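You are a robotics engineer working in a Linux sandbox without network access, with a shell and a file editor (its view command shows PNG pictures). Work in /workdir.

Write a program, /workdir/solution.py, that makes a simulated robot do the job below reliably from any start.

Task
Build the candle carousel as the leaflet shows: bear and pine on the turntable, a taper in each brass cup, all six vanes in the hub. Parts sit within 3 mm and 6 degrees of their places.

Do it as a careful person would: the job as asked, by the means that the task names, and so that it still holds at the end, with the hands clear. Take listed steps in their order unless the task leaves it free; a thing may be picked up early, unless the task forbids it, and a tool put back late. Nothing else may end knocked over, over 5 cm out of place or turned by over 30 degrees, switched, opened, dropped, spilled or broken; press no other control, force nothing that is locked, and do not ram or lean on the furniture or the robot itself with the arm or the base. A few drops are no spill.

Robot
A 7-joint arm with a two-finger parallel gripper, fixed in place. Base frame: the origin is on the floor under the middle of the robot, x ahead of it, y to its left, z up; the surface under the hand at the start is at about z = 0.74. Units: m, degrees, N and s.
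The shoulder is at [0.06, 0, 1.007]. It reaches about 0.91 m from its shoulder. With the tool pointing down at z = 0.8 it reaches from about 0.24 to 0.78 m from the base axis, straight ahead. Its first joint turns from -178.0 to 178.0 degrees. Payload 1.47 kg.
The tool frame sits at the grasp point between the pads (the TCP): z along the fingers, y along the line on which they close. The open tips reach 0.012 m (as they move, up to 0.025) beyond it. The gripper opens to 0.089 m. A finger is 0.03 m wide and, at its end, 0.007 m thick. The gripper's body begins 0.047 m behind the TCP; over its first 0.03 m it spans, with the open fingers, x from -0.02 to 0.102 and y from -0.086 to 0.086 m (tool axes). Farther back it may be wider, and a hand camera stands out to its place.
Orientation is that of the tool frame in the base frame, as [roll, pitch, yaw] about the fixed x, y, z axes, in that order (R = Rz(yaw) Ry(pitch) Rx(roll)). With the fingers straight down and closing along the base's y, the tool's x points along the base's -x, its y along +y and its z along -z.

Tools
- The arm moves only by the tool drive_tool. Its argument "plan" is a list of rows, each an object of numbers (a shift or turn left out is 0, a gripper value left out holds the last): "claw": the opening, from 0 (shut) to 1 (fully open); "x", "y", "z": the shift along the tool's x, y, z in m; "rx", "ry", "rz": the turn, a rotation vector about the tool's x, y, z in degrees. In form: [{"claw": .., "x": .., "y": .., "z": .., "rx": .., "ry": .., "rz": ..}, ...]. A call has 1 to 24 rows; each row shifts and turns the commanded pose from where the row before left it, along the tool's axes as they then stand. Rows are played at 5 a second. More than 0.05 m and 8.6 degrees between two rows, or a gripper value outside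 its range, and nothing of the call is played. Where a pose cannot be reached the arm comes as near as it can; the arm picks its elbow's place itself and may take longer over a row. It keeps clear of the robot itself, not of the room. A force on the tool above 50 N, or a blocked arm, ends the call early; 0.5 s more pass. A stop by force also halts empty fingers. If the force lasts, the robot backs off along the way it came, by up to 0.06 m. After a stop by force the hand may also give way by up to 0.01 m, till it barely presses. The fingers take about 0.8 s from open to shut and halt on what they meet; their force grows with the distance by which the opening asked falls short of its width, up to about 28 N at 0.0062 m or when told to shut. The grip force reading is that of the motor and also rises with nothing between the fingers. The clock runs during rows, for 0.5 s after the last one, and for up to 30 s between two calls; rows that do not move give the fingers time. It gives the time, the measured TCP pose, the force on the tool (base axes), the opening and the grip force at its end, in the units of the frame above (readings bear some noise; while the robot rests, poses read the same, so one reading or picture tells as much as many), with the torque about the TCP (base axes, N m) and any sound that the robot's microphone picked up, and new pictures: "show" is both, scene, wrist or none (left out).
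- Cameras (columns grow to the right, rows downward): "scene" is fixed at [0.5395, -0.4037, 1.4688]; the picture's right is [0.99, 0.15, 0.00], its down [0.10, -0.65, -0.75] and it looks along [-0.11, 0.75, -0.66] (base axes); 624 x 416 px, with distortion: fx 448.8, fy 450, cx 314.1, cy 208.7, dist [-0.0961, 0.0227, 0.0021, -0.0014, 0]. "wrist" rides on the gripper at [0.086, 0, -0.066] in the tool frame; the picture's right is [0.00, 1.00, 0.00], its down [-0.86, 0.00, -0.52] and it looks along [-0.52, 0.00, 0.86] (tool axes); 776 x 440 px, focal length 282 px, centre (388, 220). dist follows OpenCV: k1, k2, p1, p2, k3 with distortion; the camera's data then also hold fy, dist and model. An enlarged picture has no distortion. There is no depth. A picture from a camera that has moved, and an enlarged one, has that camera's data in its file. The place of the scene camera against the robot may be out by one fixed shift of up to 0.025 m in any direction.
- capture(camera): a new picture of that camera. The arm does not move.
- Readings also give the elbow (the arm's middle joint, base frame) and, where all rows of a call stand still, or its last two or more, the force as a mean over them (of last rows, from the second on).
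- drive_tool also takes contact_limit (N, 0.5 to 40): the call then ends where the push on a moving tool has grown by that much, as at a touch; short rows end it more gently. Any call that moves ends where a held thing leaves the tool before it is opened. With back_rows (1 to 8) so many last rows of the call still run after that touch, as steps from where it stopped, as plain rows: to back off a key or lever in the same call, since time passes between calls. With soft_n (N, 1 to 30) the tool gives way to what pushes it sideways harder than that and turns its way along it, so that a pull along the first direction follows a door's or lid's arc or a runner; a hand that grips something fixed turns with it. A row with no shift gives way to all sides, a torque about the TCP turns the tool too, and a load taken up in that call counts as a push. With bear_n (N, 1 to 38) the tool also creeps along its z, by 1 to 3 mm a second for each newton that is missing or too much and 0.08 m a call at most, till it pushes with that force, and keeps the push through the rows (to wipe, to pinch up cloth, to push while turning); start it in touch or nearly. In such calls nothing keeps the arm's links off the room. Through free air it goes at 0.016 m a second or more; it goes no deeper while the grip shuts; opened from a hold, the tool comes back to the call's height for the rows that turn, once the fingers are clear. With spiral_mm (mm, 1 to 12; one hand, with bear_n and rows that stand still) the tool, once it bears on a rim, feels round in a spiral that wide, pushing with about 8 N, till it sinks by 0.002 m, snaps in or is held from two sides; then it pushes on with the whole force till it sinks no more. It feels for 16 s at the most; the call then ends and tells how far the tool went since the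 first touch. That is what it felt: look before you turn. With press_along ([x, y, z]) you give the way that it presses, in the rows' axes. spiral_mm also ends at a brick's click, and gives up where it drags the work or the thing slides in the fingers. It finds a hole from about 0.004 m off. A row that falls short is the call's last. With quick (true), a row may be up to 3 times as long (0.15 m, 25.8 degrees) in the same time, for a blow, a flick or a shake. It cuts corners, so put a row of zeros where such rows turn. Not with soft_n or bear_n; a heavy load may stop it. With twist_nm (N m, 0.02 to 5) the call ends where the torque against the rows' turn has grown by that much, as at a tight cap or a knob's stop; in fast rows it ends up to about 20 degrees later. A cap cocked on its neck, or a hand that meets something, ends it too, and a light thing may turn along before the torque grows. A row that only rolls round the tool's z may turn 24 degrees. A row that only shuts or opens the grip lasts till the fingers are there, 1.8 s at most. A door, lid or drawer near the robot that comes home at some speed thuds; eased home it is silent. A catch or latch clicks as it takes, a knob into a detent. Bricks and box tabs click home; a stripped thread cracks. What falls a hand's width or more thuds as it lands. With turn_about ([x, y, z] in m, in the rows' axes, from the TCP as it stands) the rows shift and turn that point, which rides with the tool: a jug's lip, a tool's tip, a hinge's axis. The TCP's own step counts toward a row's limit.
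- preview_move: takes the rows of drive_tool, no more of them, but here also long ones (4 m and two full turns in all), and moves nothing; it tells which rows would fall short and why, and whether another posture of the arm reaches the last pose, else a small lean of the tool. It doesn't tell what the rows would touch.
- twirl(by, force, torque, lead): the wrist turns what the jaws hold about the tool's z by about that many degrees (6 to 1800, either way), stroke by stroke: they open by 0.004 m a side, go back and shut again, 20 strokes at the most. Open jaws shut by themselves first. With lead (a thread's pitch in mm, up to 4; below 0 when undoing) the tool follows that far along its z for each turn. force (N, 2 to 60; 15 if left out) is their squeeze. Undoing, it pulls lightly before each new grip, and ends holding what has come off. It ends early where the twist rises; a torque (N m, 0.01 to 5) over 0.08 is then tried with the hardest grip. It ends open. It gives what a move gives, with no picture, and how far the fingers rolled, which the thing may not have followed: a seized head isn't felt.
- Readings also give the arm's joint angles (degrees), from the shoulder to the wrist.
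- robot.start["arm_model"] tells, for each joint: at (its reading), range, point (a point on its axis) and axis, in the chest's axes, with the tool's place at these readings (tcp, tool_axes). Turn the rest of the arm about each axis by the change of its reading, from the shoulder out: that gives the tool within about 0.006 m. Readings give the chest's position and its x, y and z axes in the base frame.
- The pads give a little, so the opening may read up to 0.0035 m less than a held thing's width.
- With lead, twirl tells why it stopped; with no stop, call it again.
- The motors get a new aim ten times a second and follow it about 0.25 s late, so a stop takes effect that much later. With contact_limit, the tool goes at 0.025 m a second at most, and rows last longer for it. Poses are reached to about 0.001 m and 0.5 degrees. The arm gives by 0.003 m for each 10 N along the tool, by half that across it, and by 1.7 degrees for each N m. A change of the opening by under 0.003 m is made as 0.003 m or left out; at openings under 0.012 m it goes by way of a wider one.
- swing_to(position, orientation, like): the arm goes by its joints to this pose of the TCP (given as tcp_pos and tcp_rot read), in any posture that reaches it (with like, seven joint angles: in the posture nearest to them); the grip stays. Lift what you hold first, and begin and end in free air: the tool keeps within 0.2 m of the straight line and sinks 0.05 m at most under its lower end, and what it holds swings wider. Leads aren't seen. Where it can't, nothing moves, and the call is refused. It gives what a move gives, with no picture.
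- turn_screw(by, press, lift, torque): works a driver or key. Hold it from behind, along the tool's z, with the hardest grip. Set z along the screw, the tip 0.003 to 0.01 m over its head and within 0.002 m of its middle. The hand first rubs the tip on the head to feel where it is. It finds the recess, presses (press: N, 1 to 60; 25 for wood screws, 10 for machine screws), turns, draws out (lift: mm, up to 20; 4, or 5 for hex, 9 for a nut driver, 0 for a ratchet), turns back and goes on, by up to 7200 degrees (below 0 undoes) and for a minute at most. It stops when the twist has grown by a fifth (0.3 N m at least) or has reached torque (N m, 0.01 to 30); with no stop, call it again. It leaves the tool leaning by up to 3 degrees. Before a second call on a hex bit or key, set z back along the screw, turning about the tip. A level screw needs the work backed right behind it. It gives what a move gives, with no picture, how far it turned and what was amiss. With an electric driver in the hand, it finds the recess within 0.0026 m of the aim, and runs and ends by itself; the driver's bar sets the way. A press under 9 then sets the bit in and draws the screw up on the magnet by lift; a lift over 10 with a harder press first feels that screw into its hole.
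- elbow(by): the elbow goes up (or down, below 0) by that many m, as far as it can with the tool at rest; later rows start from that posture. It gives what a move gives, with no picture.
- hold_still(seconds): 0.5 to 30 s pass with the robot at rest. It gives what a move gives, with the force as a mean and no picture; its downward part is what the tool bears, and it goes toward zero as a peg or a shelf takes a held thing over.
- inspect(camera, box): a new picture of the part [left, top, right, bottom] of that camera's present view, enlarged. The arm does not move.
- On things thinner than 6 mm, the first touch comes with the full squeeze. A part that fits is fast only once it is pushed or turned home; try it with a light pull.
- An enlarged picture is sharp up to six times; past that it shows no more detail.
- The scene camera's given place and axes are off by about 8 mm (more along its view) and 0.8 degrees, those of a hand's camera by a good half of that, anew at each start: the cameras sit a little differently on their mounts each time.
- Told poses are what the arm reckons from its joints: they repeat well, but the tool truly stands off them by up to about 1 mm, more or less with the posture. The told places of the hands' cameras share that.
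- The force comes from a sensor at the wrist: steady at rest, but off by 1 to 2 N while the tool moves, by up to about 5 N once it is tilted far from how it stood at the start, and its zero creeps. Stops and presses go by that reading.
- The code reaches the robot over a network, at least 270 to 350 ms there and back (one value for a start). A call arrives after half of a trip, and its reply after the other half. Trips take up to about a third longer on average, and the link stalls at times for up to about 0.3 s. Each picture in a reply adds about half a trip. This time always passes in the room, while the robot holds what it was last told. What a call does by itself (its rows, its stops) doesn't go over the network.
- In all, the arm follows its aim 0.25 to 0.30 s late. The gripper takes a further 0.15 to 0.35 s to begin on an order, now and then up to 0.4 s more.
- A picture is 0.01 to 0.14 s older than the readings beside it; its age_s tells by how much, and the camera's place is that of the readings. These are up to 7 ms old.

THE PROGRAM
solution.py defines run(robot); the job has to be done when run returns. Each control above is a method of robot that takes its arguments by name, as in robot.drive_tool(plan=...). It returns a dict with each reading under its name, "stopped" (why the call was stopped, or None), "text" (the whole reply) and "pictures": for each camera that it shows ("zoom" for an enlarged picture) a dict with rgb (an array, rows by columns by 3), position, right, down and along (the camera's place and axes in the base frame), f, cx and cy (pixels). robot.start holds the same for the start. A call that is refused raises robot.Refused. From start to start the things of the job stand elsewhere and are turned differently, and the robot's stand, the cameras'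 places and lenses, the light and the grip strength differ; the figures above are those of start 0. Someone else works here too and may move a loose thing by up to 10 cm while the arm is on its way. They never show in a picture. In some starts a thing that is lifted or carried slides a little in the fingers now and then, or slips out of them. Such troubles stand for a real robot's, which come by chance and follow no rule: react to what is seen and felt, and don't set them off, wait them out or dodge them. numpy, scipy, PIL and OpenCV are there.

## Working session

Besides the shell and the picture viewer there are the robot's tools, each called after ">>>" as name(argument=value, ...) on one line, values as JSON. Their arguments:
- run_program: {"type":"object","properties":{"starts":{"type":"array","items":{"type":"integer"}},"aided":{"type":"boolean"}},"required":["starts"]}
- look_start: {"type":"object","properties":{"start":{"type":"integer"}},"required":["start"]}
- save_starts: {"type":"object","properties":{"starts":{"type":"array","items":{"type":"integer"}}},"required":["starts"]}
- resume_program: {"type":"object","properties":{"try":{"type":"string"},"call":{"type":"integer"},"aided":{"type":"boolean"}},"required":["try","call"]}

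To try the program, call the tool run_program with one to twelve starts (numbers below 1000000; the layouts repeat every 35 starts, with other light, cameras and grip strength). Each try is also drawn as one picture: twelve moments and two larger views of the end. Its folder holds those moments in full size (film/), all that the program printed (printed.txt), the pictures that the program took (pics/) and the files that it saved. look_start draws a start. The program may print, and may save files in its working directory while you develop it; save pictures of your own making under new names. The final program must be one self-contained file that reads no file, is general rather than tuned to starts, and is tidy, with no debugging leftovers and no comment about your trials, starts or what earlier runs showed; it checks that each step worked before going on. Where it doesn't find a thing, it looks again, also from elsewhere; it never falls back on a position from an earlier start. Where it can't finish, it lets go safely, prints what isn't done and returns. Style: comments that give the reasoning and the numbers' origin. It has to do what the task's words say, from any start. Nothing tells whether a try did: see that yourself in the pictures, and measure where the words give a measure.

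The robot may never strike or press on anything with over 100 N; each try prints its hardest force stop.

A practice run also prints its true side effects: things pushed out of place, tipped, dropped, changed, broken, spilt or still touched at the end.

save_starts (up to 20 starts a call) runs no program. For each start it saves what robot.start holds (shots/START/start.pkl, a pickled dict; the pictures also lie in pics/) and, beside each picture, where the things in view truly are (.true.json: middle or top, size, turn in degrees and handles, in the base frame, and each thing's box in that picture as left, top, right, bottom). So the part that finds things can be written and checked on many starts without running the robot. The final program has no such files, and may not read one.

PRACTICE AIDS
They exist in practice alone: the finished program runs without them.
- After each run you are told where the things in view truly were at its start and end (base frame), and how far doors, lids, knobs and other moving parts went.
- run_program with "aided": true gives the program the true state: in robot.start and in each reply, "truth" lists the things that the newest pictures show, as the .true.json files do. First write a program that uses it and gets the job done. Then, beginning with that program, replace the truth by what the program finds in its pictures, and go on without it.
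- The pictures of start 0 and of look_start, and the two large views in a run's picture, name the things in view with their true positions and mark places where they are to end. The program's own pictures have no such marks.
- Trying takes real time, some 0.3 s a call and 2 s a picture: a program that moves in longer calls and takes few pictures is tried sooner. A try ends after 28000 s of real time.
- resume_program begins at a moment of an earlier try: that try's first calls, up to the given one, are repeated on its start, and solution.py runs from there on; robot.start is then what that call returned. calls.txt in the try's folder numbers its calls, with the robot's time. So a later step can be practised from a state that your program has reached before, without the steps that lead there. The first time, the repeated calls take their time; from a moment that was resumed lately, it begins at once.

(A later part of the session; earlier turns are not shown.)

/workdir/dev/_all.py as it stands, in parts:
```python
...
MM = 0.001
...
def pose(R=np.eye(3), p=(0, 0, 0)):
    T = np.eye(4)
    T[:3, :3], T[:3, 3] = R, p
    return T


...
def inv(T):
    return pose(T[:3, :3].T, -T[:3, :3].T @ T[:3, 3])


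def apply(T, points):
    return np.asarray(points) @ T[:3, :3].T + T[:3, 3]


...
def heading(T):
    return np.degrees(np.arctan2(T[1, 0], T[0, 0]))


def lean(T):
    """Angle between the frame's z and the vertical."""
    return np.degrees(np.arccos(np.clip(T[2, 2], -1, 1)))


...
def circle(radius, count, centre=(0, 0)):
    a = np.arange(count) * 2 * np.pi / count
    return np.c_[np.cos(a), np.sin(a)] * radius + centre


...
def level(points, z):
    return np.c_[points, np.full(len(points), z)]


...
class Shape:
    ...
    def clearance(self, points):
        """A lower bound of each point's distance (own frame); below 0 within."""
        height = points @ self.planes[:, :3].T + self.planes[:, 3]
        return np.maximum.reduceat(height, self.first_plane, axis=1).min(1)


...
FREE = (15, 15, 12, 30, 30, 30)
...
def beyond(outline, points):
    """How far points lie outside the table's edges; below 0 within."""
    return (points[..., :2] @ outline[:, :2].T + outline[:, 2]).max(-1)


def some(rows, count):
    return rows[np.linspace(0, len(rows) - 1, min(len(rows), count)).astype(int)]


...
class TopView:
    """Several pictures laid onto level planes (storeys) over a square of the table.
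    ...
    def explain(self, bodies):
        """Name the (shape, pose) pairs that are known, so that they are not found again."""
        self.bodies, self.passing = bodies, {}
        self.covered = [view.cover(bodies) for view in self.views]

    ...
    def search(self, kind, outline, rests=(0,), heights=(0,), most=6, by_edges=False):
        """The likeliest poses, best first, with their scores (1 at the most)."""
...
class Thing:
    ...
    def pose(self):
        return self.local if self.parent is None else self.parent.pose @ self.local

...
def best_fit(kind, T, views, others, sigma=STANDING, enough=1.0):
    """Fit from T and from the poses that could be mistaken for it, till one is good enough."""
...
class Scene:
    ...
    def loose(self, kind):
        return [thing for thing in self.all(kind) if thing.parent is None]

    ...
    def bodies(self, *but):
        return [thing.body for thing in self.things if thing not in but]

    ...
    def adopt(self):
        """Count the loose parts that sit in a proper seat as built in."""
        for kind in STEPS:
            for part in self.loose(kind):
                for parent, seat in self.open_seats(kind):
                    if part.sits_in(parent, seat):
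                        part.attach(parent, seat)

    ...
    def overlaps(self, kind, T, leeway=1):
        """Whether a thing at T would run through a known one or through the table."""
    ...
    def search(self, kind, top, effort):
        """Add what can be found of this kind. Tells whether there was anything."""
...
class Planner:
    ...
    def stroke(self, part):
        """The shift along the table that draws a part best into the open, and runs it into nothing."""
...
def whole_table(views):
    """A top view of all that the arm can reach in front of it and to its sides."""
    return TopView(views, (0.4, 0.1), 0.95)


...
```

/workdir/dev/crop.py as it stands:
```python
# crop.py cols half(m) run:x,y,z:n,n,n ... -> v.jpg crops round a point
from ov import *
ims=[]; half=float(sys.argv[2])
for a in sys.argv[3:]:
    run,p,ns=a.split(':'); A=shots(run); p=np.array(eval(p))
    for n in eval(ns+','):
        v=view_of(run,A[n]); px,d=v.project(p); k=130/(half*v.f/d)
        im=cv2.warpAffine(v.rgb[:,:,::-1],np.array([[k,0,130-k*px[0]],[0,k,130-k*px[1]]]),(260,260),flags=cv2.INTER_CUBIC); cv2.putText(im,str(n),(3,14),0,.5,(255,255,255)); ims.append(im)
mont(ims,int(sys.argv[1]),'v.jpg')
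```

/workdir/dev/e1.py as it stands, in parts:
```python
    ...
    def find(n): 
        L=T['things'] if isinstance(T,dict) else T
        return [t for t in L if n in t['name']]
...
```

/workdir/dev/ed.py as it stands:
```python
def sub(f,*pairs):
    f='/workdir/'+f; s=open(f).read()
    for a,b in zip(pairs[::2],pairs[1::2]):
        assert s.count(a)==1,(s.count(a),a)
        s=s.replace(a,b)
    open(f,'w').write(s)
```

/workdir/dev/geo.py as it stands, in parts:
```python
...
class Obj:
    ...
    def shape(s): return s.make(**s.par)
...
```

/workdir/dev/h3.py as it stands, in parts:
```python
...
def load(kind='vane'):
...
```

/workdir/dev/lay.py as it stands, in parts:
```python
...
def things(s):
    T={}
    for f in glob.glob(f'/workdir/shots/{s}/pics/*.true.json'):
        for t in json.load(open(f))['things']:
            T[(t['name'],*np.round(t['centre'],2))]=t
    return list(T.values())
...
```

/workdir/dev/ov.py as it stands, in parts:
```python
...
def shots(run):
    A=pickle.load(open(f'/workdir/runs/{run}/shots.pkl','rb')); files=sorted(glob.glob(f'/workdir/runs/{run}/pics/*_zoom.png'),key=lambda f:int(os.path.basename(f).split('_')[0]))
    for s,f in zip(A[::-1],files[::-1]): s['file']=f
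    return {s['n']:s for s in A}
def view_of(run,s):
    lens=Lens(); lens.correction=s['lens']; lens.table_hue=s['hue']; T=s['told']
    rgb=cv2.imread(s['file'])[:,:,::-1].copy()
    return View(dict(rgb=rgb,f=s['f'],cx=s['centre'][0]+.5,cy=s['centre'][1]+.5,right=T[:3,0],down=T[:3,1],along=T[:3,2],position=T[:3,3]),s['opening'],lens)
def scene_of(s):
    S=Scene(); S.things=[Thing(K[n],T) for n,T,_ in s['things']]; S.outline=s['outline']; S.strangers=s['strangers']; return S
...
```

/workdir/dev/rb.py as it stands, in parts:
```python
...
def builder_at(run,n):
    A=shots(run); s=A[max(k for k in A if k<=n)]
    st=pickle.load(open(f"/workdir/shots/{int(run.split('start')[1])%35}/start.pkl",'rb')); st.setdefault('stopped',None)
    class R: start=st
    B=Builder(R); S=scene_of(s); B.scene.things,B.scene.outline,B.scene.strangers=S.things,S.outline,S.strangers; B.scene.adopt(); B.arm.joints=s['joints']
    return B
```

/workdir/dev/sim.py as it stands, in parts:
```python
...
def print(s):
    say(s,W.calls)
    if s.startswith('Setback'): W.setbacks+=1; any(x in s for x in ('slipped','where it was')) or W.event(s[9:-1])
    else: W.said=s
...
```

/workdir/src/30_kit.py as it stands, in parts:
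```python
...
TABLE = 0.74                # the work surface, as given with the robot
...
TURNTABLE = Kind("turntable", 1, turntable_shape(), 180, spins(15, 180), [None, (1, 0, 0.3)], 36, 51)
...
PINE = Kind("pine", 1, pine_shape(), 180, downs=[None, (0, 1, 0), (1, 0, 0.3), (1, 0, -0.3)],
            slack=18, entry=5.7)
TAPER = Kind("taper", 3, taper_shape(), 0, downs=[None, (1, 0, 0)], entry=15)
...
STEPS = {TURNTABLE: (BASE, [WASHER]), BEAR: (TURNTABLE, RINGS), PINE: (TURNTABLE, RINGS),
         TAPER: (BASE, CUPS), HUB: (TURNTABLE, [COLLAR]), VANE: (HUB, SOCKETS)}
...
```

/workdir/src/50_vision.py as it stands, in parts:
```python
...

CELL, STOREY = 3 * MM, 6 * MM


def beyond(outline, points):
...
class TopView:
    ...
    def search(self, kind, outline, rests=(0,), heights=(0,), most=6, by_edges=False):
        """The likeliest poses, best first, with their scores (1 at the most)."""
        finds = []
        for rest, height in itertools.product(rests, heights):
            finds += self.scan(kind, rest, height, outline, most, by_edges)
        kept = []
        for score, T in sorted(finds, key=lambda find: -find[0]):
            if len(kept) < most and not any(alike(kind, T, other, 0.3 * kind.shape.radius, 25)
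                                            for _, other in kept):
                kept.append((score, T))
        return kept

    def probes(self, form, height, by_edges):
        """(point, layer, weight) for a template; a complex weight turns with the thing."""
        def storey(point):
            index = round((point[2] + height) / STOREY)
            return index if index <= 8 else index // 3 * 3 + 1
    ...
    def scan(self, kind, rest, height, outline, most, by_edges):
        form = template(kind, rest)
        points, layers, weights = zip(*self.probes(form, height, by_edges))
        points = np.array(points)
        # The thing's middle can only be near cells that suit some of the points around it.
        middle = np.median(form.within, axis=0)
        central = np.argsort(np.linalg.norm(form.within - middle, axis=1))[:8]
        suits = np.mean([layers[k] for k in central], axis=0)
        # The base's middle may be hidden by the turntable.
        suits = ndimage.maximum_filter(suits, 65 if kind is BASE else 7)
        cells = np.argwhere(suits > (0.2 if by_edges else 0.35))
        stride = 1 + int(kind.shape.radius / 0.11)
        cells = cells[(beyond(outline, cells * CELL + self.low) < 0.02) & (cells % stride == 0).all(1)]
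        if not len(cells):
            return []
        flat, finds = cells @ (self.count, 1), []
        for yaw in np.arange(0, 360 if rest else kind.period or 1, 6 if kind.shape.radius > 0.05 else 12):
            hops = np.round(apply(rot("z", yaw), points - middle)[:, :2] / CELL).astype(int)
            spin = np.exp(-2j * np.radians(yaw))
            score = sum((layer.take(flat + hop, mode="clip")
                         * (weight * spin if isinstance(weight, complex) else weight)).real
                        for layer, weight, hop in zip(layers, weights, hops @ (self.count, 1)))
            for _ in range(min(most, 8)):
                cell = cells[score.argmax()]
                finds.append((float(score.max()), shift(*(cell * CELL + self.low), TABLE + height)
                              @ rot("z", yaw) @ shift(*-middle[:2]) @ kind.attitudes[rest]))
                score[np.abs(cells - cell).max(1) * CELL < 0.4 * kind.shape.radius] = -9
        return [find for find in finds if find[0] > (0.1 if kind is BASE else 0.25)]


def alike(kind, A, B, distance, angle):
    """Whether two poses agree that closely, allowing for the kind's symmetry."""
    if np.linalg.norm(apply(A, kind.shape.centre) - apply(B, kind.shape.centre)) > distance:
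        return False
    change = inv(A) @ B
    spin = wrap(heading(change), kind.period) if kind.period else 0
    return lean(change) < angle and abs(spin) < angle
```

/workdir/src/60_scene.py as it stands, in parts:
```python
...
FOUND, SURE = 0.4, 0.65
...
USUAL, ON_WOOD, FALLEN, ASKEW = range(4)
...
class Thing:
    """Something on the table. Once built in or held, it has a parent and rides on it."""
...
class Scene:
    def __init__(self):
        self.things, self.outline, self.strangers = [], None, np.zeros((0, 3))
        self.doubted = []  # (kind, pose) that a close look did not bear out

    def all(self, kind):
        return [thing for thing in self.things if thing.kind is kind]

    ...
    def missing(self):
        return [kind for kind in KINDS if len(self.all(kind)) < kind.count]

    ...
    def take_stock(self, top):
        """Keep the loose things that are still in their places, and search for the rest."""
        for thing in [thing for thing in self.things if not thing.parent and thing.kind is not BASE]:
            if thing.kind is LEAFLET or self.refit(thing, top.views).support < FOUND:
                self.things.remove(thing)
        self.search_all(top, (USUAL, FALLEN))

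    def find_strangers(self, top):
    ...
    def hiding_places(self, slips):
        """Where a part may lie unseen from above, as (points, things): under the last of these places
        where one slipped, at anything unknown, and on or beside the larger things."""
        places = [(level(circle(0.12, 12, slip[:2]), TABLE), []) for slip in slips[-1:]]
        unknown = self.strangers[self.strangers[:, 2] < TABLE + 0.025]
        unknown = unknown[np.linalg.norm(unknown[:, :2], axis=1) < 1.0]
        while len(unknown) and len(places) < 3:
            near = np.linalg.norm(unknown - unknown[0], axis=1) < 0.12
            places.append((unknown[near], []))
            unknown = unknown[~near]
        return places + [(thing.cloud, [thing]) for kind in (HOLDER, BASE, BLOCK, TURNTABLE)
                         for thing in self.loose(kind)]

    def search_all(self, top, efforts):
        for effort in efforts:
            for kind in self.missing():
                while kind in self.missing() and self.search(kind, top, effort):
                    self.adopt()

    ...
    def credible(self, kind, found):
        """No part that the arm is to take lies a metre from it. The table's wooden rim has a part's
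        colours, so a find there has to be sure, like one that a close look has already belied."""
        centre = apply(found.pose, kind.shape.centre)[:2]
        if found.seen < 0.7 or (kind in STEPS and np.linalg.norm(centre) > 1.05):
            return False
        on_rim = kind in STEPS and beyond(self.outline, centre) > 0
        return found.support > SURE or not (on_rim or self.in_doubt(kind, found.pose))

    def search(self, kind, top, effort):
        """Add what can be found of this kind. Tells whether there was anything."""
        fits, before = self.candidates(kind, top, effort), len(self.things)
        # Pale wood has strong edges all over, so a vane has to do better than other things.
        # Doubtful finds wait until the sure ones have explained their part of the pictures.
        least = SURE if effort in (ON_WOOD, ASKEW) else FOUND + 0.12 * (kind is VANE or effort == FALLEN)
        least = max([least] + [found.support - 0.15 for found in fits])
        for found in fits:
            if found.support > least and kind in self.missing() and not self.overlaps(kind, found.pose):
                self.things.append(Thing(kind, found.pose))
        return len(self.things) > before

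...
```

```bash
cd /workdir && cat dev/f1.py dev/rb.py dev/ov.py dev/spy.py dev/build.sh dev/sm.sh dev/lg.sh
```

```text
# find fallen figures in saved pictures: f1.py run kind whole|close n1 n2 ..
from ov import *
run,name,mode=sys.argv[1:4]; A=shots(run); ns=[n for n in sorted(A) if int(sys.argv[4])<=n<=int(sys.argv[5])]
s=A[ns[-1]]; S=scene_of(s); kind=K[name]
for t in S.all(kind): print('had',t.pose[:3,3]*1e3); S.things.remove(t)
S.adopt()
views=[view_of(run,A[n]) for n in ns if (A[n]['f']<300)==(mode=='whole') or mode=='all']; print(ns,len(views))
tr=[t for n in ns for t in A[n]['truth'] if name in t['name']][-1:]; print(tr and (tr[0]['centre'],tr[0]['yaw'],tr[0]['tilt']))
top=whole_table(views) if mode=='whole' else TopView(views,tr[0]['centre'],.2)
for e in eval(os.environ.get("E","(0,2)")):
    t0=time.time(); F=S.candidates(kind,top,e); print('effort',e,f'{time.time()-t0:.0f}s')
    for f in F[:6]: print(f'   s{f.support:.2f} seen{f.seen:.1f}',versus(kind,f.pose,tr),S.overlaps(kind,f.pose))
from ov import *
def builder_at(run,n):
    A=shots(run); s=A[max(k for k in A if k<=n)]
    st=pickle.load(open(f"/workdir/shots/{int(run.split('start')[1])%35}/start.pkl",'rb')); st.setdefault('stopped',None)
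    class R: start=st
    B=Builder(R); S=scene_of(s); B.scene.things,B.scene.outline,B.scene.strangers=S.things,S.outline,S.strangers; B.scene.adopt(); B.arm.joints=s['joints']
    return B
# ov.py run cols n1 n2 ... -> v.jpg overlay of the program's model on its pictures
from lib import *
K={k.name:k for k in KINDS}
def shots(run):
    A=pickle.load(open(f'/workdir/runs/{run}/shots.pkl','rb')); files=sorted(glob.glob(f'/workdir/runs/{run}/pics/*_zoom.png'),key=lambda f:int(os.path.basename(f).split('_')[0]))
    for s,f in zip(A[::-1],files[::-1]): s['file']=f
    return {s['n']:s for s in A}
def view_of(run,s):
    lens=Lens(); lens.correction=s['lens']; lens.table_hue=s['hue']; T=s['told']
    rgb=cv2.imread(s['file'])[:,:,::-1].copy()
    return View(dict(rgb=rgb,f=s['f'],cx=s['centre'][0]+.5,cy=s['centre'][1]+.5,right=T[:3,0],down=T[:3,1],along=T[:3,2],position=T[:3,3]),s['opening'],lens)
def scene_of(s):
    S=Scene(); S.things=[Thing(K[n],T) for n,T,_ in s['things']]; S.outline=s['outline']; S.strangers=s['strangers']; return S
if __name__=='__main__':
    run=sys.argv[1]; A=shots(run); ims=[]; cols=int(sys.argv[2])
    for n in sys.argv[3:]:
        raw=n.endswith('r'); s=A[int(n.strip('r'))]; v=view_of(run,s); B=scene_of(s).bodies()
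        if s['load']: B.append((K[s['load'][0]].shape,v.tool@s['load'][2]))
        im=v.rgb[:,:,::-1].copy()
        if not raw:
            for b in B: overlay(v,[b],im,[x for x in B if x is not b])
        ims.append(im if cols<=2 else cv2.resize(im,None,fx=2/cols,fy=2/cols,interpolation=cv2.INTER_AREA))
    mont(ims,cols,'v.jpg')


# ---- development logging ----
import pickle, traceback, time, sys
np.set_printoptions(precision=1,suppress=True,linewidth=200)
LOG=open('log.txt','w',buffering=1); STATE=dict(n=0,clock=0,truth=[],shots=[],depth=0)
def log(*a): LOG.write(' '.join(str(x) for x in a)+'\n')
def eul(T): return Rotation.from_matrix(T[:3,:3]).as_euler('xyz',degrees=True)
def ps(T): return f"{(T[:3,3]*1e3).round(1).tolist()} {eul(T).round(1).tolist()}"
TN={'vane':'carousel vane','candle block':'block','vane holder':'holder'}
def versus(kind,T):
    c=apply(T,kind.shape.centre if kind is not TAPER else (0,0,.0425)); t=[t for t in STATE['truth'] if TN.get(kind.name,kind.name) in t['name']]
    if not t: return ''
    t=min(t,key=lambda t:np.linalg.norm(c-t['centre']))
    return f"TRUTH d{(c-t['centre'])*1e3} yaw {wrap(heading(T)-t['yaw'],kind.period or 1):.0f} tilt {lean(T):.0f}/{t['tilt']}"
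class Spy:
    def __init__(s,robot): s.robot=robot; s.start=robot.start; s.Refused=robot.Refused
    def __getattr__(s,name):
        def call(**kw):
            STATE['n']+=1; n=STATE['n']
            try: r=getattr(s.robot,name)(**kw)
            except s.Refused as e:
                log(f'      #{n} {name} REFUSED {e}'); raise
            if r.get('truth'): STATE['truth']=r['truth']
            if 'tcp_pos' in r:
                STATE['clock']=r['clock']
                log(f"      #{n} {name[:5]} t{r['clock']} n{len(kw.get('plan',[]))} {r['tcp_pos']} {r['tcp_rot']} w{r['width']} F{r['wrist_force']} q{[round(x) for x in r['joint angles']]} {r['text'][:r['text'].find('clock')][:200]!r}"+(f" SOUND {r['text'][r['text'].find('sound'):][:80]!r}" if 'sound' in r['text'] else ''))
            else: log(f"      #{n} {name} {kw.get('box')}")
            return r
        return call
def trace(cls,name,before=None,after=None):
    f=getattr(cls,name)
    def g(self,*a,**k):
        t0=time.process_time(); x=before(self,*a,**k) if before else None
        r=f(self,*a,**k)
        if after: after(self,r,x,time.process_time()-t0,*a,**k)
        return r
    setattr(cls,name,g)
def dump(): pickle.dump(STATE['shots'],open('shots.pkl','wb'))
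def snapshot(self,v,x,dt,*a,**k):
    L=self.arm.load
    STATE['shots'].append(dict(n=STATE['n'],tool=v.tool,opening=self.arm.opening,lens=self.lens.correction,hue=self.lens.table_hue,told=v.told,f=v.f,centre=v.centre,outline=self.scene.outline,strangers=self.scene.strangers,
        things=[(t.kind.name,t.pose,t.parent is not None) for t in self.scene.things],load=L and (L.kind.name,L.local,self.expected_hold),truth=STATE['truth'],joints=self.arm.joints))
trace(Lookout,'picture',after=snapshot)
def refitted(self,F,T0,dt,thing,views):
    log(f"    refit {thing.kind.name} s{F.support:.2f} seen{F.seen:.1f}/{len(views)} moved {(F.pose-T0)[:3,3]*1e3} {gap(F.pose,T0)[1]:.1f}deg",
        f"misfit {thing.misfit(thing.parent.pose@thing.seat)[0]*1e3:.1f}mm {thing.misfit(thing.parent.pose@thing.seat)[1]:.1f}deg" if thing.parent else '',versus(thing.kind,F.pose),f'{dt:.1f}s')
trace(Scene,'refit',lambda s,t,v:t.pose,refitted)
trace(Scene,'reconsider',after=lambda s,F,x,dt,t,f,top:log(f"  reconsider {t.kind.name} {f.support:.2f}->{F.support:.2f} {versus(t.kind,F.pose)} {dt:.0f}s"))
trace(Scene,'search',lambda s,*a:len(s.things),lambda s,r,n,dt,kind,top,e:log(f"    search {kind.name} effort{e} +{len(s.things)-n} {dt:.0f}s",[ps(t.pose) for t in s.things[n:]]))
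def held(self,r,x,dt,view):
    L=self.arm.load; F=fit(L.kind.shape,L.pose,[type('V',(View,),{'__init__':lambda s:s.__dict__.update(view.__dict__,own=view.own[:1])})()],reaches=(),others=self.scene.bodies())
    D=L.local@inv(x); log(f"    hold {L.kind.name} s{F.support:.2f} seen{F.seen:.2f} vs expected {ps(D)} {'SLID' if x is not self.expected_hold else ''} {versus(L.kind,L.pose)}")
trace(Lookout,'check_hold',lambda s,v:s.expected_hold,held)
def planned(self,P,x,dt,part,*a,**k):
    log(f"    plan {part.kind.name} cost {P.cost:.1f} {dt:.1f}s",*(() if P.grasp is None else (f"grasp {ps(P.grasp.tool)} w{P.grasp.width*1e3:.1f}",'seat' if P.goal.home else 'TABLE',ps(P.goal.pose))))
trace(Planner,'plan',after=planned)
trace(Lookout,'calibrate',after=lambda s,r,x,dt,v:log('  calibrated',ps(s.lens.correction),s.scene.one(BASE) and versus(BASE,s.scene.one(BASE).pose)))
trace(Lookout,'calibrate_near',after=lambda s,r,x,dt:log('  calibrated near',ps(s.lens.correction)))
trace(Lookout,'survey',lambda s:log('SURVEY t',STATE['clock']),lambda s,r,x,dt:(dump(),log(f'  surveyed {dt:.0f}s missing',[k.name for k in s.scene.missing()],'strangers',len(s.scene.strangers)//10)))
trace(Lookout,'audit',lambda s:log('  AUDIT'))
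trace(Lookout,'find_carousel',lambda s,c:log('  find_carousel'))
trace(Lookout,'study',lambda s,t:log('  study',t.kind.name,ps(t.pose)))
trace(Builder,'advance',lambda s,k:log('STEP',k.name,'t',STATE['clock'],'call',STATE['n']),lambda s,r,x,dt,k:(dump(),log('  built' if r else '  NOT built',f'{dt:.0f}s cpu')))
for _n in ('take','approach','insert','put_down'): trace(Builder,_n,lambda s,*a,_n=_n:log('  '+_n))
def went(self,r,x,dt,goal,step=0,**k):
    if step==1.5*MM: log(f"  lowered: touched {r} short {(self.pose-goal)[:3,3]*1e3}")
trace(Arm,'move',after=went)
trace(Arm,'settle',after=lambda s,r,x,dt,g:log(f"    settled {(s.pose-g)[:3,3]*1e3} {gap(s.pose,g)[1]:.1f}deg"))
_print=print
def print(*a): log('PRINT',*a,'t',STATE['clock'],'call',STATE['n']); str(a[0]).startswith('Setback') or _print(*a)
_run=run
def run(robot):
    try: _run(Spy(robot))
    except Exception: log(traceback.format_exc()); _print('CRASH',traceback.format_exc()[-300:])
    dump()
#!/bin/sh
# dev/build.sh [extra files...]  -> solution.py (no argument: final)
cd /workdir; cat src/*.py "$@" > solution.py; python3 -m py_compile solution.py && wc -l solution.py
#!/bin/sh
# sm.sh NNN : one summary per try of that batch
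for d in /workdir/runs/$1_*; do f=$d/log.txt
echo "${d##*_start}: ins $(grep -c '^  insert' $f) low $(grep -c lowered $f) relays $(grep -c '^  put_down' $f) $(grep -E 'PRINT|Traceback' $f | sed -e 's/PRINT //; s/Setback: //; s/ t [0-9.]* call /@/; s/the //g' | head -${2:-7} | tr '\n' ';')"
done
#!/bin/sh
# lg.sh run from_regex to_regex : condensed log
grep -v '^      #' /workdir/runs/$1/log.txt | sed -n "/${2:-.}/,/${3:-ZZZZ}/p" | sed -e 's/  */ /g' -e 's/\[ /[/g' -e 's/ 0\.[0-9]s$//' -e 's/-0\.0\([],]\)/0\1/g' -e 's/\.0\([],]\)/\1/g' -e 's/vs expected//' -e 's/TRUTH/T/' -e 's/, /,/g' | cut -c1-${W:-150}
```

```bash
cd /workdir && dev/sm.sh 022 3 | grep -E '^(197|203|204|194)'; dev/py - <<'EOF'
from rb import *
import glob
for run in ('022_start197','022_start203'):
    A=shots(run); n=max(A); B=builder_at(run,n); S=B.scene
    part=[t for t in S.loose(TAPER) if lean(t.pose)>45][0]
    print(run,n,'taper',part.pose[:3,3]*1e3,part.pose[:3,2],part.centre*1e3)
    pts=some(part.cloud,200)
    for t in S.things:
        if t is not part:
            c=t.kind.shape.clearance(apply(inv(t.pose),pts)).min()
            if c<0.02: print('  ',t.kind.name,t.pose[:3,3]*1e3,round(heading(t.pose)),round(lean(t.pose)),'clear',round(c*1e3,1),'taper in its frame',apply(inv(t.pose),[part.pose[:3,3],apply(part.pose,(0,0,.085))]).round(4)*1e3)
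    print('stroke',B.planner.stroke(part))
EOF
```

```text
194: ins 13 low 13 relays 3 CHAOS drops pine at [200.0, 580.0, 874.0] r_base 314 inside 216@169;pine slipped out of fingers.@172;no loose pine is to be seen.@242;
197: ins 5 low 5 relays 2 CHAOS drops taper at [380.0, 292.0, 1017.0] r_base 47 inside 138@207;taper slipped out of fingers.@210;CHAOS drops vane at [144.0, 517.0, 871.0] r_base 373 inside 128@329;
203: ins 5 low 5 relays 2 CHAOS drops taper at [545.0, 204.0, 990.0] r_base 256 inside 247@195;taper slipped out of fingers.@198;CHAOS drops taper at [519.0, 264.0, 991.0] r_base 213 inside 272@277;
204: ins 0 low 0 relays 0 CHAOS drops turntable at [293.0, 416.0, 920.0] r_base 29 inside 161@66;turntable slipped out of fingers.@69;no loose turntable is to be seen.@122;
022_start197 801 taper [343.6 375.  749.9] [-0.7 -0.7  0. ] [309.8 344.4 750.3]
   base [411.3 257.4 740.3] 73 0 clear 5.8 taper in its frame [[ 93.2  98.6   9.5]
 [ 20.5 142.6  10.4]]
   vane holder [282.6 375.3 740.7] 132 0 clear -0.1 taper in its frame [[-40.8 -45.4   9.2]
 [-41.6  39.6  10. ]]
stroke [0.1 0.  0. ]
022_start203 1289 taper [532.3 204.6 748.3] [-0.6  0.8  0. ] [505.5 241.6 749.1]
   vane holder [428.5 172.4 740.1] -45 0 clear 1.4 taper in its frame [[ 50.4  96.3   8.3]
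 [-33.5 109.5   9.7]]
stroke [0. 0. 0.]
```

```bash
cd /workdir && W=170 dev/lg.sh 022_start194 'CHAOS drops pine' 'STEP taper' | head -70; dev/py f1.py 022_start194 pine whole 177 195
```

```text
PRINT CHAOS drops pine at [200,580,874] r_base 314 inside 216 t 0 call 169
PRINT Setback: the pine slipped out of the fingers. t 336.2 call 172
SURVEY t 341.0
 AUDIT
 refit base s0.68 seen2.5/3 moved [0.2 0.1 -0. ] 0.0deg T d[-0.3 -0.6 0.4] yaw 0 tilt 0/0
 refit turntable s0.81 seen2.6/3 moved [-0.7 0.3 0.1] 0.3deg misfit 0.3mm 0.1deg T d[-0.3 -0.2 0.6] yaw 1 tilt 0/0
 refit bear s0.61 seen1.8/3 moved [-0.2 -0.1 -0. ] 0.3deg misfit 0.4mm 0.9deg T d[0. -0.5 0.2] yaw 0 tilt 0/0
 refit hub s0.67 seen4.3/10 moved [-0.6 -0.4 0.1] 0.1deg T d[-0. 0. 0.] yaw -0 tilt 0/0
 refit taper s0.61 seen3.0/10 moved [0. 0.5 0.5] 0.7deg T d[-0.3 0.6 0.2] yaw -0 tilt 0/0
 refit taper s0.59 seen3.7/10 moved [0.1 0.7 0.3] 0.5deg T d[-0.3 0.6 0.5] yaw 0 tilt 0/0
 refit taper s0.61 seen3.3/10 moved [0.1 0.6 0.5] 0.5deg T d[0.2 0.6 0.2] yaw -0 tilt 0/0
 refit vane holder s0.69 seen3.5/10 moved [-0.3 -0.7 0.6] 0.2deg T d[-0.4 -0.2 0.4] yaw 0 tilt 0/0
 refit vane holder s0.80 seen2.4/10 moved [-0.5 -0.6 0.2] 0.0deg T d[-270.6 256.5 0. ] yaw -173 tilt 0/0
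 refit candle block s0.62 seen3.9/10 moved [-0.3 -0.4 0.3] 0.2deg
 refit vane s0.68 seen4.4/10 moved [-0.4 -0.5 1.9] 2.2deg T d[-0.1 0.3 1.7] yaw -0 tilt 35/33
 refit vane s0.83 seen2.4/10 moved [-0.4 -0.7 0.4] 1.0deg T d[0.1 -0.2 0.2] yaw 0 tilt 5/5
 refit vane s0.80 seen4.4/10 moved [-0.3 -0.2 1.3] 1.2deg T d[-0.1 -0.2 1.9] yaw -0 tilt 34/33
 refit vane s0.70 seen4.4/10 moved [-0.6 -0.2 1.2] 2.9deg T d[0. 0.5 1.7] yaw 0 tilt 35/33
 refit vane s0.74 seen2.5/10 moved [-0.2 -1.1 -0.2] 0.4deg T d[-0.3 -1. 0.2] yaw 0 tilt 4/5
 refit vane s0.85 seen2.6/10 moved [-0.1 -0.7 0.8] 0.5deg T d[0.2 -0.3 1.5] yaw -0 tilt 36/33
 search leaflet effort0 +1 2s ['[615.5,587.5,740] [0,0,-30]']
 search pine effort0 +0 2s []
 search pine effort2 +0 5s []
 search pine effort0 +0 0s []
 search pine effort1 +0 1s []
 search pine effort2 +0 1s []
 search pine effort0 +0 0s []
 search pine effort1 +0 2s []
 search pine effort2 +0 1s []
 search pine effort0 +0 0s []
 search pine effort1 +0 1s []
 search pine effort2 +0 1s []
 search pine effort0 +0 0s []
 search pine effort1 +0 1s []
 search pine effort2 +0 1s []
 surveyed 33s missing ['pine'] strangers 165
STEP pine t 458.6 call 242
PRINT Setback: no loose pine is to be seen. t 458.6 call 242
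SURVEY t 464.7
 AUDIT
 refit base s0.67 seen2.5/3 moved [0.3 0.5 -0.1] 0.7deg T d[-0.5 -0.2 0.5] yaw 0 tilt 0/0
 refit turntable s0.79 seen2.5/3 moved [-0. -0.2 -0. ] 0.2deg misfit 0.2mm 0.0deg T d[-0.5 -0.1 0.6] yaw 1 tilt 0/0
 refit bear s0.54 seen2.1/3 moved [-0.3 -0. -0. ] 0.5deg misfit 0.5mm 1.1deg T d[-0.2 -0.2 0.2] yaw 0 tilt 0/0
 refit hub s0.64 seen4.6/9 moved [0.2 -0.5 0.2] 0.1deg T d[0.2 -0.5 0.2] yaw -0 tilt 0/0
 refit taper s0.62 seen3.0/9 moved [-0.1 0.4 0.1] 0.3deg T d[-0.5 0.8 0.3] yaw 0 tilt 0/0
 refit taper s0.68 seen3.8/9 moved [-0.2 0.2 0.2] 0.5deg T d[-0.6 0.5 0.6] yaw 0 tilt 0/0
 refit taper s0.70 seen3.6/9 moved [0.2 0.2 1.3] 0.5deg T d[0.2 0.5 1.5] yaw -0 tilt 0/0
 refit vane holder s0.78 seen3.6/9 moved [-0.2 -0. 0.3] 0.1deg T d[269.5 -257.3 0.7] yaw 173 tilt 0/0
 refit vane holder s0.79 seen2.7/9 moved [-0.1 0. 0.2] 0.1deg T d[-0.7 -0.5 0.2] yaw 0 tilt 0/0
 refit candle block s0.68 seen3.9/9 moved [-0.2 0.2 0.2] 0.1deg
 refit vane s0.79 seen4.3/9 moved [-0.3 -0.1 -1.1] 1.5deg T d[-0.4 0.2 0.9] yaw -0 tilt 34/33
 refit vane s0.76 seen2.1/9 moved [0.6 0.3 0.4] 1.2deg T d[0.5 -0.3 0.8] yaw 1 tilt 5/5
 refit vane s0.74 seen4.0/9 moved [-0.5 -0.1 0.2] 0.8deg T d[-0.6 -0.2 1.8] yaw -0 tilt 34/33
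 refit vane s0.65 seen4.4/9 moved [-0.2 0.2 0. ] 0.8deg T d[0. 0.5 1.7] yaw 0 tilt 35/33
 refit vane s0.71 seen1.6/9 moved [0.4 0.8 2. ] 1.7deg T d[-0.3 -0.7 1.1] yaw 1 tilt 6/5
 refit vane s0.71 seen1.7/9 moved [0.4 -0.1 0.5] 0.4deg T d[0.6 -0.3 2.2] yaw -0 tilt 37/33
 search leaflet effort0 +1 2s ['[624.5,587.5,740] [0,0,-30]']
 search pine effort0 +0 2s []
 search pine effort2 +0 4s []
 search pine effort0 +0 0s []
 search pine effort1 +0 2s []
 search pine effort2 +0 1s []
 search pine effort0 +0 1s []
 search pine effort1 +0 1s []
 search pine effort2 +0 1s []
 search pine effort0 +0 0s []
 search pine effort1 +0 2s []
 search pine effort2 +0 1s []
 search pine effort0 +0 0s []
 search pine effort1 +0 1s []
[177, 179, 181, 183, 185, 187, 189, 191, 193, 195] 10
([0.185, 0.641, 0.75], 40.0, 100)
effort 0 2s
   s0.20 seen2.6 d[ 12.1 -16.9  23.9] yaw 48 tilt 0/100 False
   s0.20 seen2.5 d[ 11.8 -17.3  23.9] yaw 16 tilt 0/100 False
   s0.19 seen2.8 d[ 10.9 -18.6  23.9] yaw -65 tilt 0/100 False
   s0.17 seen1.9 d[ 189.6 -273.9   57.5] yaw 6 tilt 0/100 False
effort 2 4s
   s0.17 seen1.9 d[ 189.6 -273.9   57.5] yaw 6 tilt 0/100 False
```

```bash
cd /workdir && dev/py - <<'EOF'
from ov import *
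run='022_start194'; A=shots(run); ns=[n for n in sorted(A) if 177<=n<=195]
S=scene_of(A[ns[-1]]); S.adopt(); views=[view_of(run,A[n]) for n in ns]
top=whole_table(views); top.explain(S.bodies())
F=top.search(PINE,S.outline,range(4),MM*np.array([0,12,22,34]),16,False)
for sc,T in F: print(round(sc,2),(apply(T,PINE.shape.centre)*1e3).round(),round(lean(T)),round(heading(T)),S.overlaps(PINE,T,2))
print(beyond(S.outline,np.array([0.185,0.641])))
for sc,T in F[:16]:
    if np.linalg.norm(apply(T,PINE.shape.centre)-(0.185,.641,.75))<.05:
        f=best_fit(PINE,T,views,S.bodies(),FREE); print(f.support,f.seen,apply(f.pose,PINE.shape.centre)*1e3,lean(f.pose))
EOF
dev/py crop.py 5 0.07 022_start194:0.185,0.641,0.75:177,179,181,183,185,187,189,191,193,195
```

```text
0.65 [827. 662. 796.] 74 156 False
0.64 [825. 646. 796.] 74 -168 False
0.63 [822. 664. 784.] 74 168 False
0.63 [823. 660. 762.] 74 144 False
0.63 [819. 631. 796.] 74 -168 False
0.63 [824. 647. 796.] 74 156 False
0.63 [820. 648. 774.] 74 144 False
0.62 [825. 652. 784.] 74 -168 False
0.62 [819. 637. 762.] 74 -168 False
0.62 [816. 625. 774.] 74 -168 False
0.62 [824. 657. 774.] 74 -180 False
0.61 [821. 653. 784.] 74 156 False
0.61 [822. 637. 784.] 74 -168 False
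0.61 [826. 645. 774.] 74 -156 False
0.6 [810. 613. 796.] 74 168 False
0.6 [832. 669. 774.] 74 132 False
-0.2488612292680379
```

```bash
cd /workdir && dev/py - <<'EOF'
from ed import sub
sub('src/50_vision.py',
'''        for score, T in sorted(finds, key=lambda find: -find[0]):
            if len(kept) < most and not any(alike(kind, T, other, 0.3 * kind.shape.radius, 25)
                                            for _, other in kept):
                kept.append((score, T))
        return kept
''',
'''        for score, T in sorted(finds, key=lambda find: -find[0]):
            # One patch of a like colour must not crowd out all other places.
            rivals = [other for _, other in kept if alike(kind, T, other, kind.shape.radius, 360)]
            if len(rivals) < 5 and not any(alike(kind, T, other, 0.3 * kind.shape.radius, 25)
                                           for other in rivals):
                kept.append((score, T))
            if len(kept) == most:
                break
        return kept
''',
'''        cells = cells[(beyond(outline, cells * CELL + self.low) < 0.02) & (cells % stride == 0).all(1)]
''',
'''        cells = cells[(cells % stride == 0).all(1)]
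        places = cells * CELL + self.low
        in_range = (np.linalg.norm(places, axis=1) < RANGE) | (kind not in STEPS)
        cells = cells[in_range & (beyond(outline, places) < 0.02)]
''',
'''CELL, STOREY = 3 * MM, 6 * MM
''',
'''CELL, STOREY = 3 * MM, 6 * MM
RANGE = 1.03  # from the robot's axis; the arm could not take a part that lay farther out
''')
sub('src/60_scene.py',
'''        """No part that the arm is to take lies a metre from it. The table's wooden rim has a part's
        colours, so a find there has to be sure, like one that a close look has already belied."""
        centre = apply(found.pose, kind.shape.centre)[:2]
        if found.seen < 0.7 or (kind in STEPS and np.linalg.norm(centre) > 1.05):
''',
'''        """The table's wooden rim has a part's colours, so a find there has to be sure, like one
        that a close look has already belied."""
        centre = apply(found.pose, kind.shape.centre)[:2]
        if found.seen < 0.7 or (kind in STEPS and np.linalg.norm(centre) > RANGE):
''',
'''        unknown = unknown[np.linalg.norm(unknown[:, :2], axis=1) < 1.0]
''','''        unknown = unknown[np.linalg.norm(unknown[:, :2], axis=1) < RANGE]
''')
EOF
dev/py f1.py 022_start194 pine whole 177 195
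dev/py - <<'EOF'
from ov import *
run='022_start194'; A=shots(run); ns=[n for n in sorted(A) if 177<=n<=195]
S=scene_of(A[ns[-1]]); S.adopt(); views=[view_of(run,A[n]) for n in ns]
top=whole_table(views); top.explain(S.bodies())
F=top.search(PINE,S.outline,range(4),MM*np.array([0,12,22,34]),16,False)
for sc,T in F: print(round(sc,2),(apply(T,PINE.shape.centre)*1e3).round(),round(lean(T)),round(heading(T)),S.overlaps(PINE,T,2))
import glob,json
m=0
for f in glob.glob('/workdir/shots/*/pics/*scene*.true.json'):
    d=json.load(open(f)); d=d if isinstance(d,list) else d.get('things',d)
    for t in d:
        if any(k in t['name'] for k in ('hub','carousel vane','taper','pine','bear','turntable')): m=max(m,np.hypot(*t['centre'][:2]))
print(m)
EOF
```

```text
[177, 179, 181, 183, 185, 187, 189, 191, 193, 195] 10
([0.185, 0.641, 0.75], 40.0, 100)
effort 0 2s
   s0.20 seen2.6 d[ 12.1 -16.9  23.9] yaw 48 tilt 0/100 False
   s0.20 seen2.5 d[ 11.8 -17.3  23.9] yaw 16 tilt 0/100 False
   s0.19 seen2.8 d[ 10.9 -18.6  23.9] yaw -65 tilt 0/100 False
   s0.17 seen1.9 d[ 189.6 -273.9   57.5] yaw 6 tilt 0/100 False
effort 2 3s
   s0.39 seen2.6 d[-1.1  0.5  4.3] yaw -1 tilt 89/100 False
   s0.17 seen1.9 d[ 189.6 -273.9   57.5] yaw 6 tilt 0/100 False
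0.6 [810. 613. 796.] 74 168 False
0.6 [702. 725. 784.] 74 -84 False
0.6 [187. 641. 762.] 74 120 False
0.59 [717. 733. 784.] 74 -48 False
0.58 [814. 597. 796.] 74 -156 False
0.58 [684. 725. 796.] 74 -84 False
0.58 [673. 730. 796.] 74 -108 False
0.57 [711. 725. 774.] 74 -84 False
0.57 [817. 624. 796.] 74 132 False
0.54 [669. 740. 796.] 74 -84 False
0.54 [183. 644. 749.] 100 35 False
0.53 [680. 741. 784.] 74 -96 False
0.53 [822. 589. 796.] 74 -168 False
0.53 [824. 602. 796.] 74 156 False
0.52 [190. 636. 755.] 104 -48 False
0.52 [700. 775. 796.] 74 36 False
0.923121877110493
```

View /workdir/dev/v.jpg

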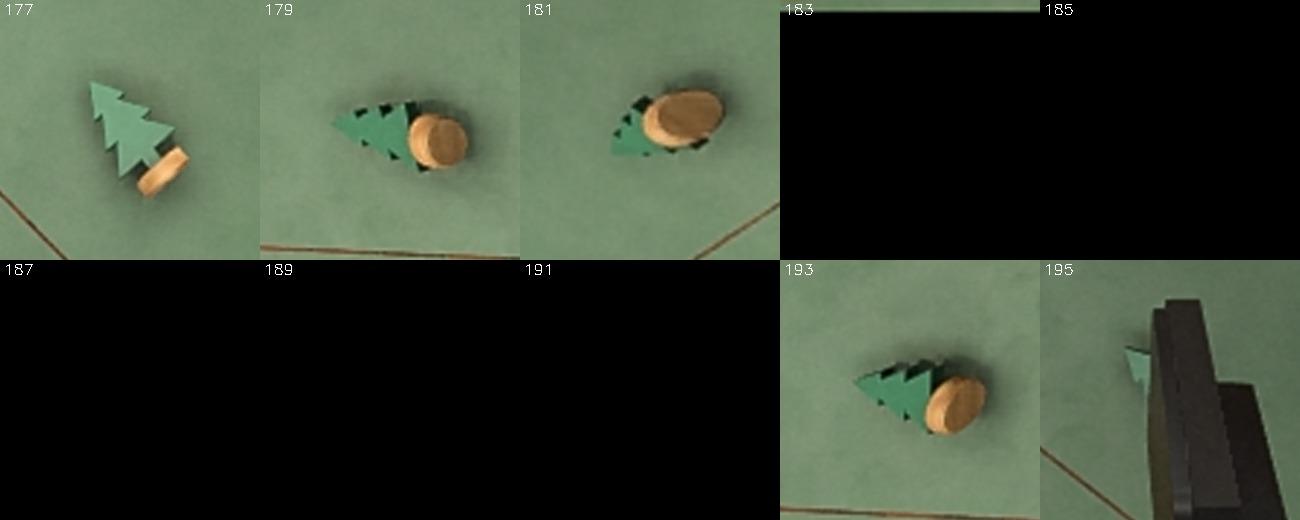

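```bash
cd /workdir && dev/py - <<'EOF'
from ed import sub
sub('src/60_scene.py',
'''        self.doubted = []  # (kind, pose) that a close look did not bear out
''',
'''        self.doubted = []  # (kind, pose) that a close look did not bear out
        self.hunches = {}  # for each kind, the best find that was too weak to count
''',
'''        self.search_all(top, (USUAL, FALLEN))
''','''        self.hunches.clear()
        self.search_all(top, (USUAL, FALLEN))
''',
'''        """Where a part may lie unseen from above, as (points, things): under the last of these places
        where one slipped, at anything unknown, and on or beside the larger things."""
        places = [(level(circle(0.12, 12, slip[:2]), TABLE), []) for slip in slips[-1:]]
''',
'''        """Where a part may lie unseen from above, as (points, things): at a hunch, under the last of
        these places where one slipped, at anything unknown, and on or beside the larger things."""
        places = [(apply(found.pose, kind.shape.cloud), []) for kind, found in self.hunches.items()
                  if kind in self.missing() and found.support > FOUND - 0.1]
        places += [(level(circle(0.12, 12, slip[:2]), TABLE), []) for slip in slips[-1:]]
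''',
'''        while len(unknown) and len(places) < 3:
''','''        while len(unknown) and len(places) < 4:
''',
'''            if found.support > least and kind in self.missing() and not self.overlaps(kind, found.pose):
                self.things.append(Thing(kind, found.pose))
''',
'''            if kind not in self.missing() or self.overlaps(kind, found.pose):
                continue
            if found.support > least:
                self.things.append(Thing(kind, found.pose))
            else:
                self.hunches[kind] = max(self.hunches.get(kind, found), found, key=merit)
''')
EOF
dev/py - <<'EOF'
from ov import *
run='022_start204'; A=shots(run); print([(n,round(A[n]['f'])) for n in sorted(A) if 70<n<125])
for lo,hi in ((74,92),(94,98),(100,104),(106,110),(112,116)):
    ns=[n for n in sorted(A) if lo<=n<=hi]
    if not ns: continue
    S=scene_of(A[ns[-1]]); S.adopt(); views=[view_of(run,A[n]) for n in ns]
    tr=[t for n in ns for t in A[n]['truth'] if 'turntable' in t['name']][-1:]
    if not tr: print(ns,'no truth'); continue
    top=TopView(views,tr[0]['centre'],.2); top.explain(S.bodies())
    F=top.search(TURNTABLE,S.outline,range(len(TURNTABLE.attitudes)),MM*np.array([0,12,22,34]),16,False)
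    print(ns,tr[0]['centre'],tr[0]['yaw'],tr[0]['tilt'])
    for sc,T in F[:6]: print('  ',round(sc,2),(apply(T,TURNTABLE.shape.centre)*1e3).round(),round(lean(T)),T[:3,2].round(2),S.overlaps(TURNTABLE,T,2))
EOF
dev/py ov.py 022_start204 3 94r 96r 98r 100r 102r 104r 106r 108r 110r
```

```text
[(74, 282), (76, 282), (78, 282), (80, 282), (82, 282), (84, 282), (86, 282), (88, 282), (90, 282), (92, 282), (94, 519), (96, 623), (98, 510), (100, 496), (102, 629), (104, 450), (106, 426), (108, 389), (110, 389), (112, 409), (114, 369), (116, 384), (118, 425), (120, 361), (122, 400)]
[74, 76, 78, 80, 82, 84, 86, 88, 90, 92] [0.26, 0.452, 0.858] -10.0 36
   0.58 [274. 516. 806.] 110 [ 0.7  0.6 -0.3] False
   0.57 [182. 421. 849.] 77 [-0.7 -0.7  0.2] False
   0.56 [277. 525. 817.] 103 [ 0.6  0.8 -0.2] False
   0.55 [179. 425. 849.] 77 [-0.7 -0.7  0.2] False
   0.54 [186. 419. 849.] 77 [-0.7 -0.7  0.2] False
   0.53 [178. 425. 849.] 77 [-0.7 -0.7  0.2] False
[94, 96, 98] [0.26, 0.452, 0.858] -10.0 36
   0.49 [298. 428. 783.] 103 [ 0.8 -0.5 -0.2] False
   0.48 [300. 416. 794.] 110 [ 0.8 -0.5 -0.3] False
   0.48 [301. 416. 805.] 103 [ 0.8 -0.5 -0.2] False
   0.46 [304. 412. 827.] 77 [ 0.8 -0.5  0.2] False
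   0.46 [306. 421. 817.] 103 [ 0.9 -0.4 -0.2] False
   0.43 [229. 492. 790.] 129 [-0.3  0.7 -0.6] False
[100, 102, 104] [0.26, 0.452, 0.858] -10.0 36
[106, 108, 110] [0.26, 0.453, 0.858] -17.0 35
   0.59 [260. 470. 790.] 129 [ 0.6  0.5 -0.6] False
   0.57 [259. 470. 790.] 129 [ 0.6  0.5 -0.6] False
   0.57 [255. 472. 790.] 129 [ 0.5  0.6 -0.6] False
   0.55 [192. 382. 868.] 51 [-0.3 -0.7  0.6] False
   0.55 [263. 465. 790.] 129 [ 0.6  0.5 -0.6] False
   0.53 [232. 487. 790.] 129 [ 0.4  0.7 -0.6] False
[112, 114, 116] [0.26, 0.453, 0.858] -17.0 35
   0.51 [226. 511. 805.] 103 [-0.4  0.9 -0.2] False
   0.51 [223. 511. 817.] 103 [-0.4  0.9 -0.2] False
   0.51 [173. 483. 783.] 103 [-0.4 -0.9 -0.2] False
   0.5 [165. 485. 783.] 103 [-0.7 -0.7 -0.2] False
   0.49 [224. 515. 817.] 103 [-0.5  0.8 -0.2] False
   0.46 [202. 402. 827.] 77 [-0.7 -0.7  0.2] False
```

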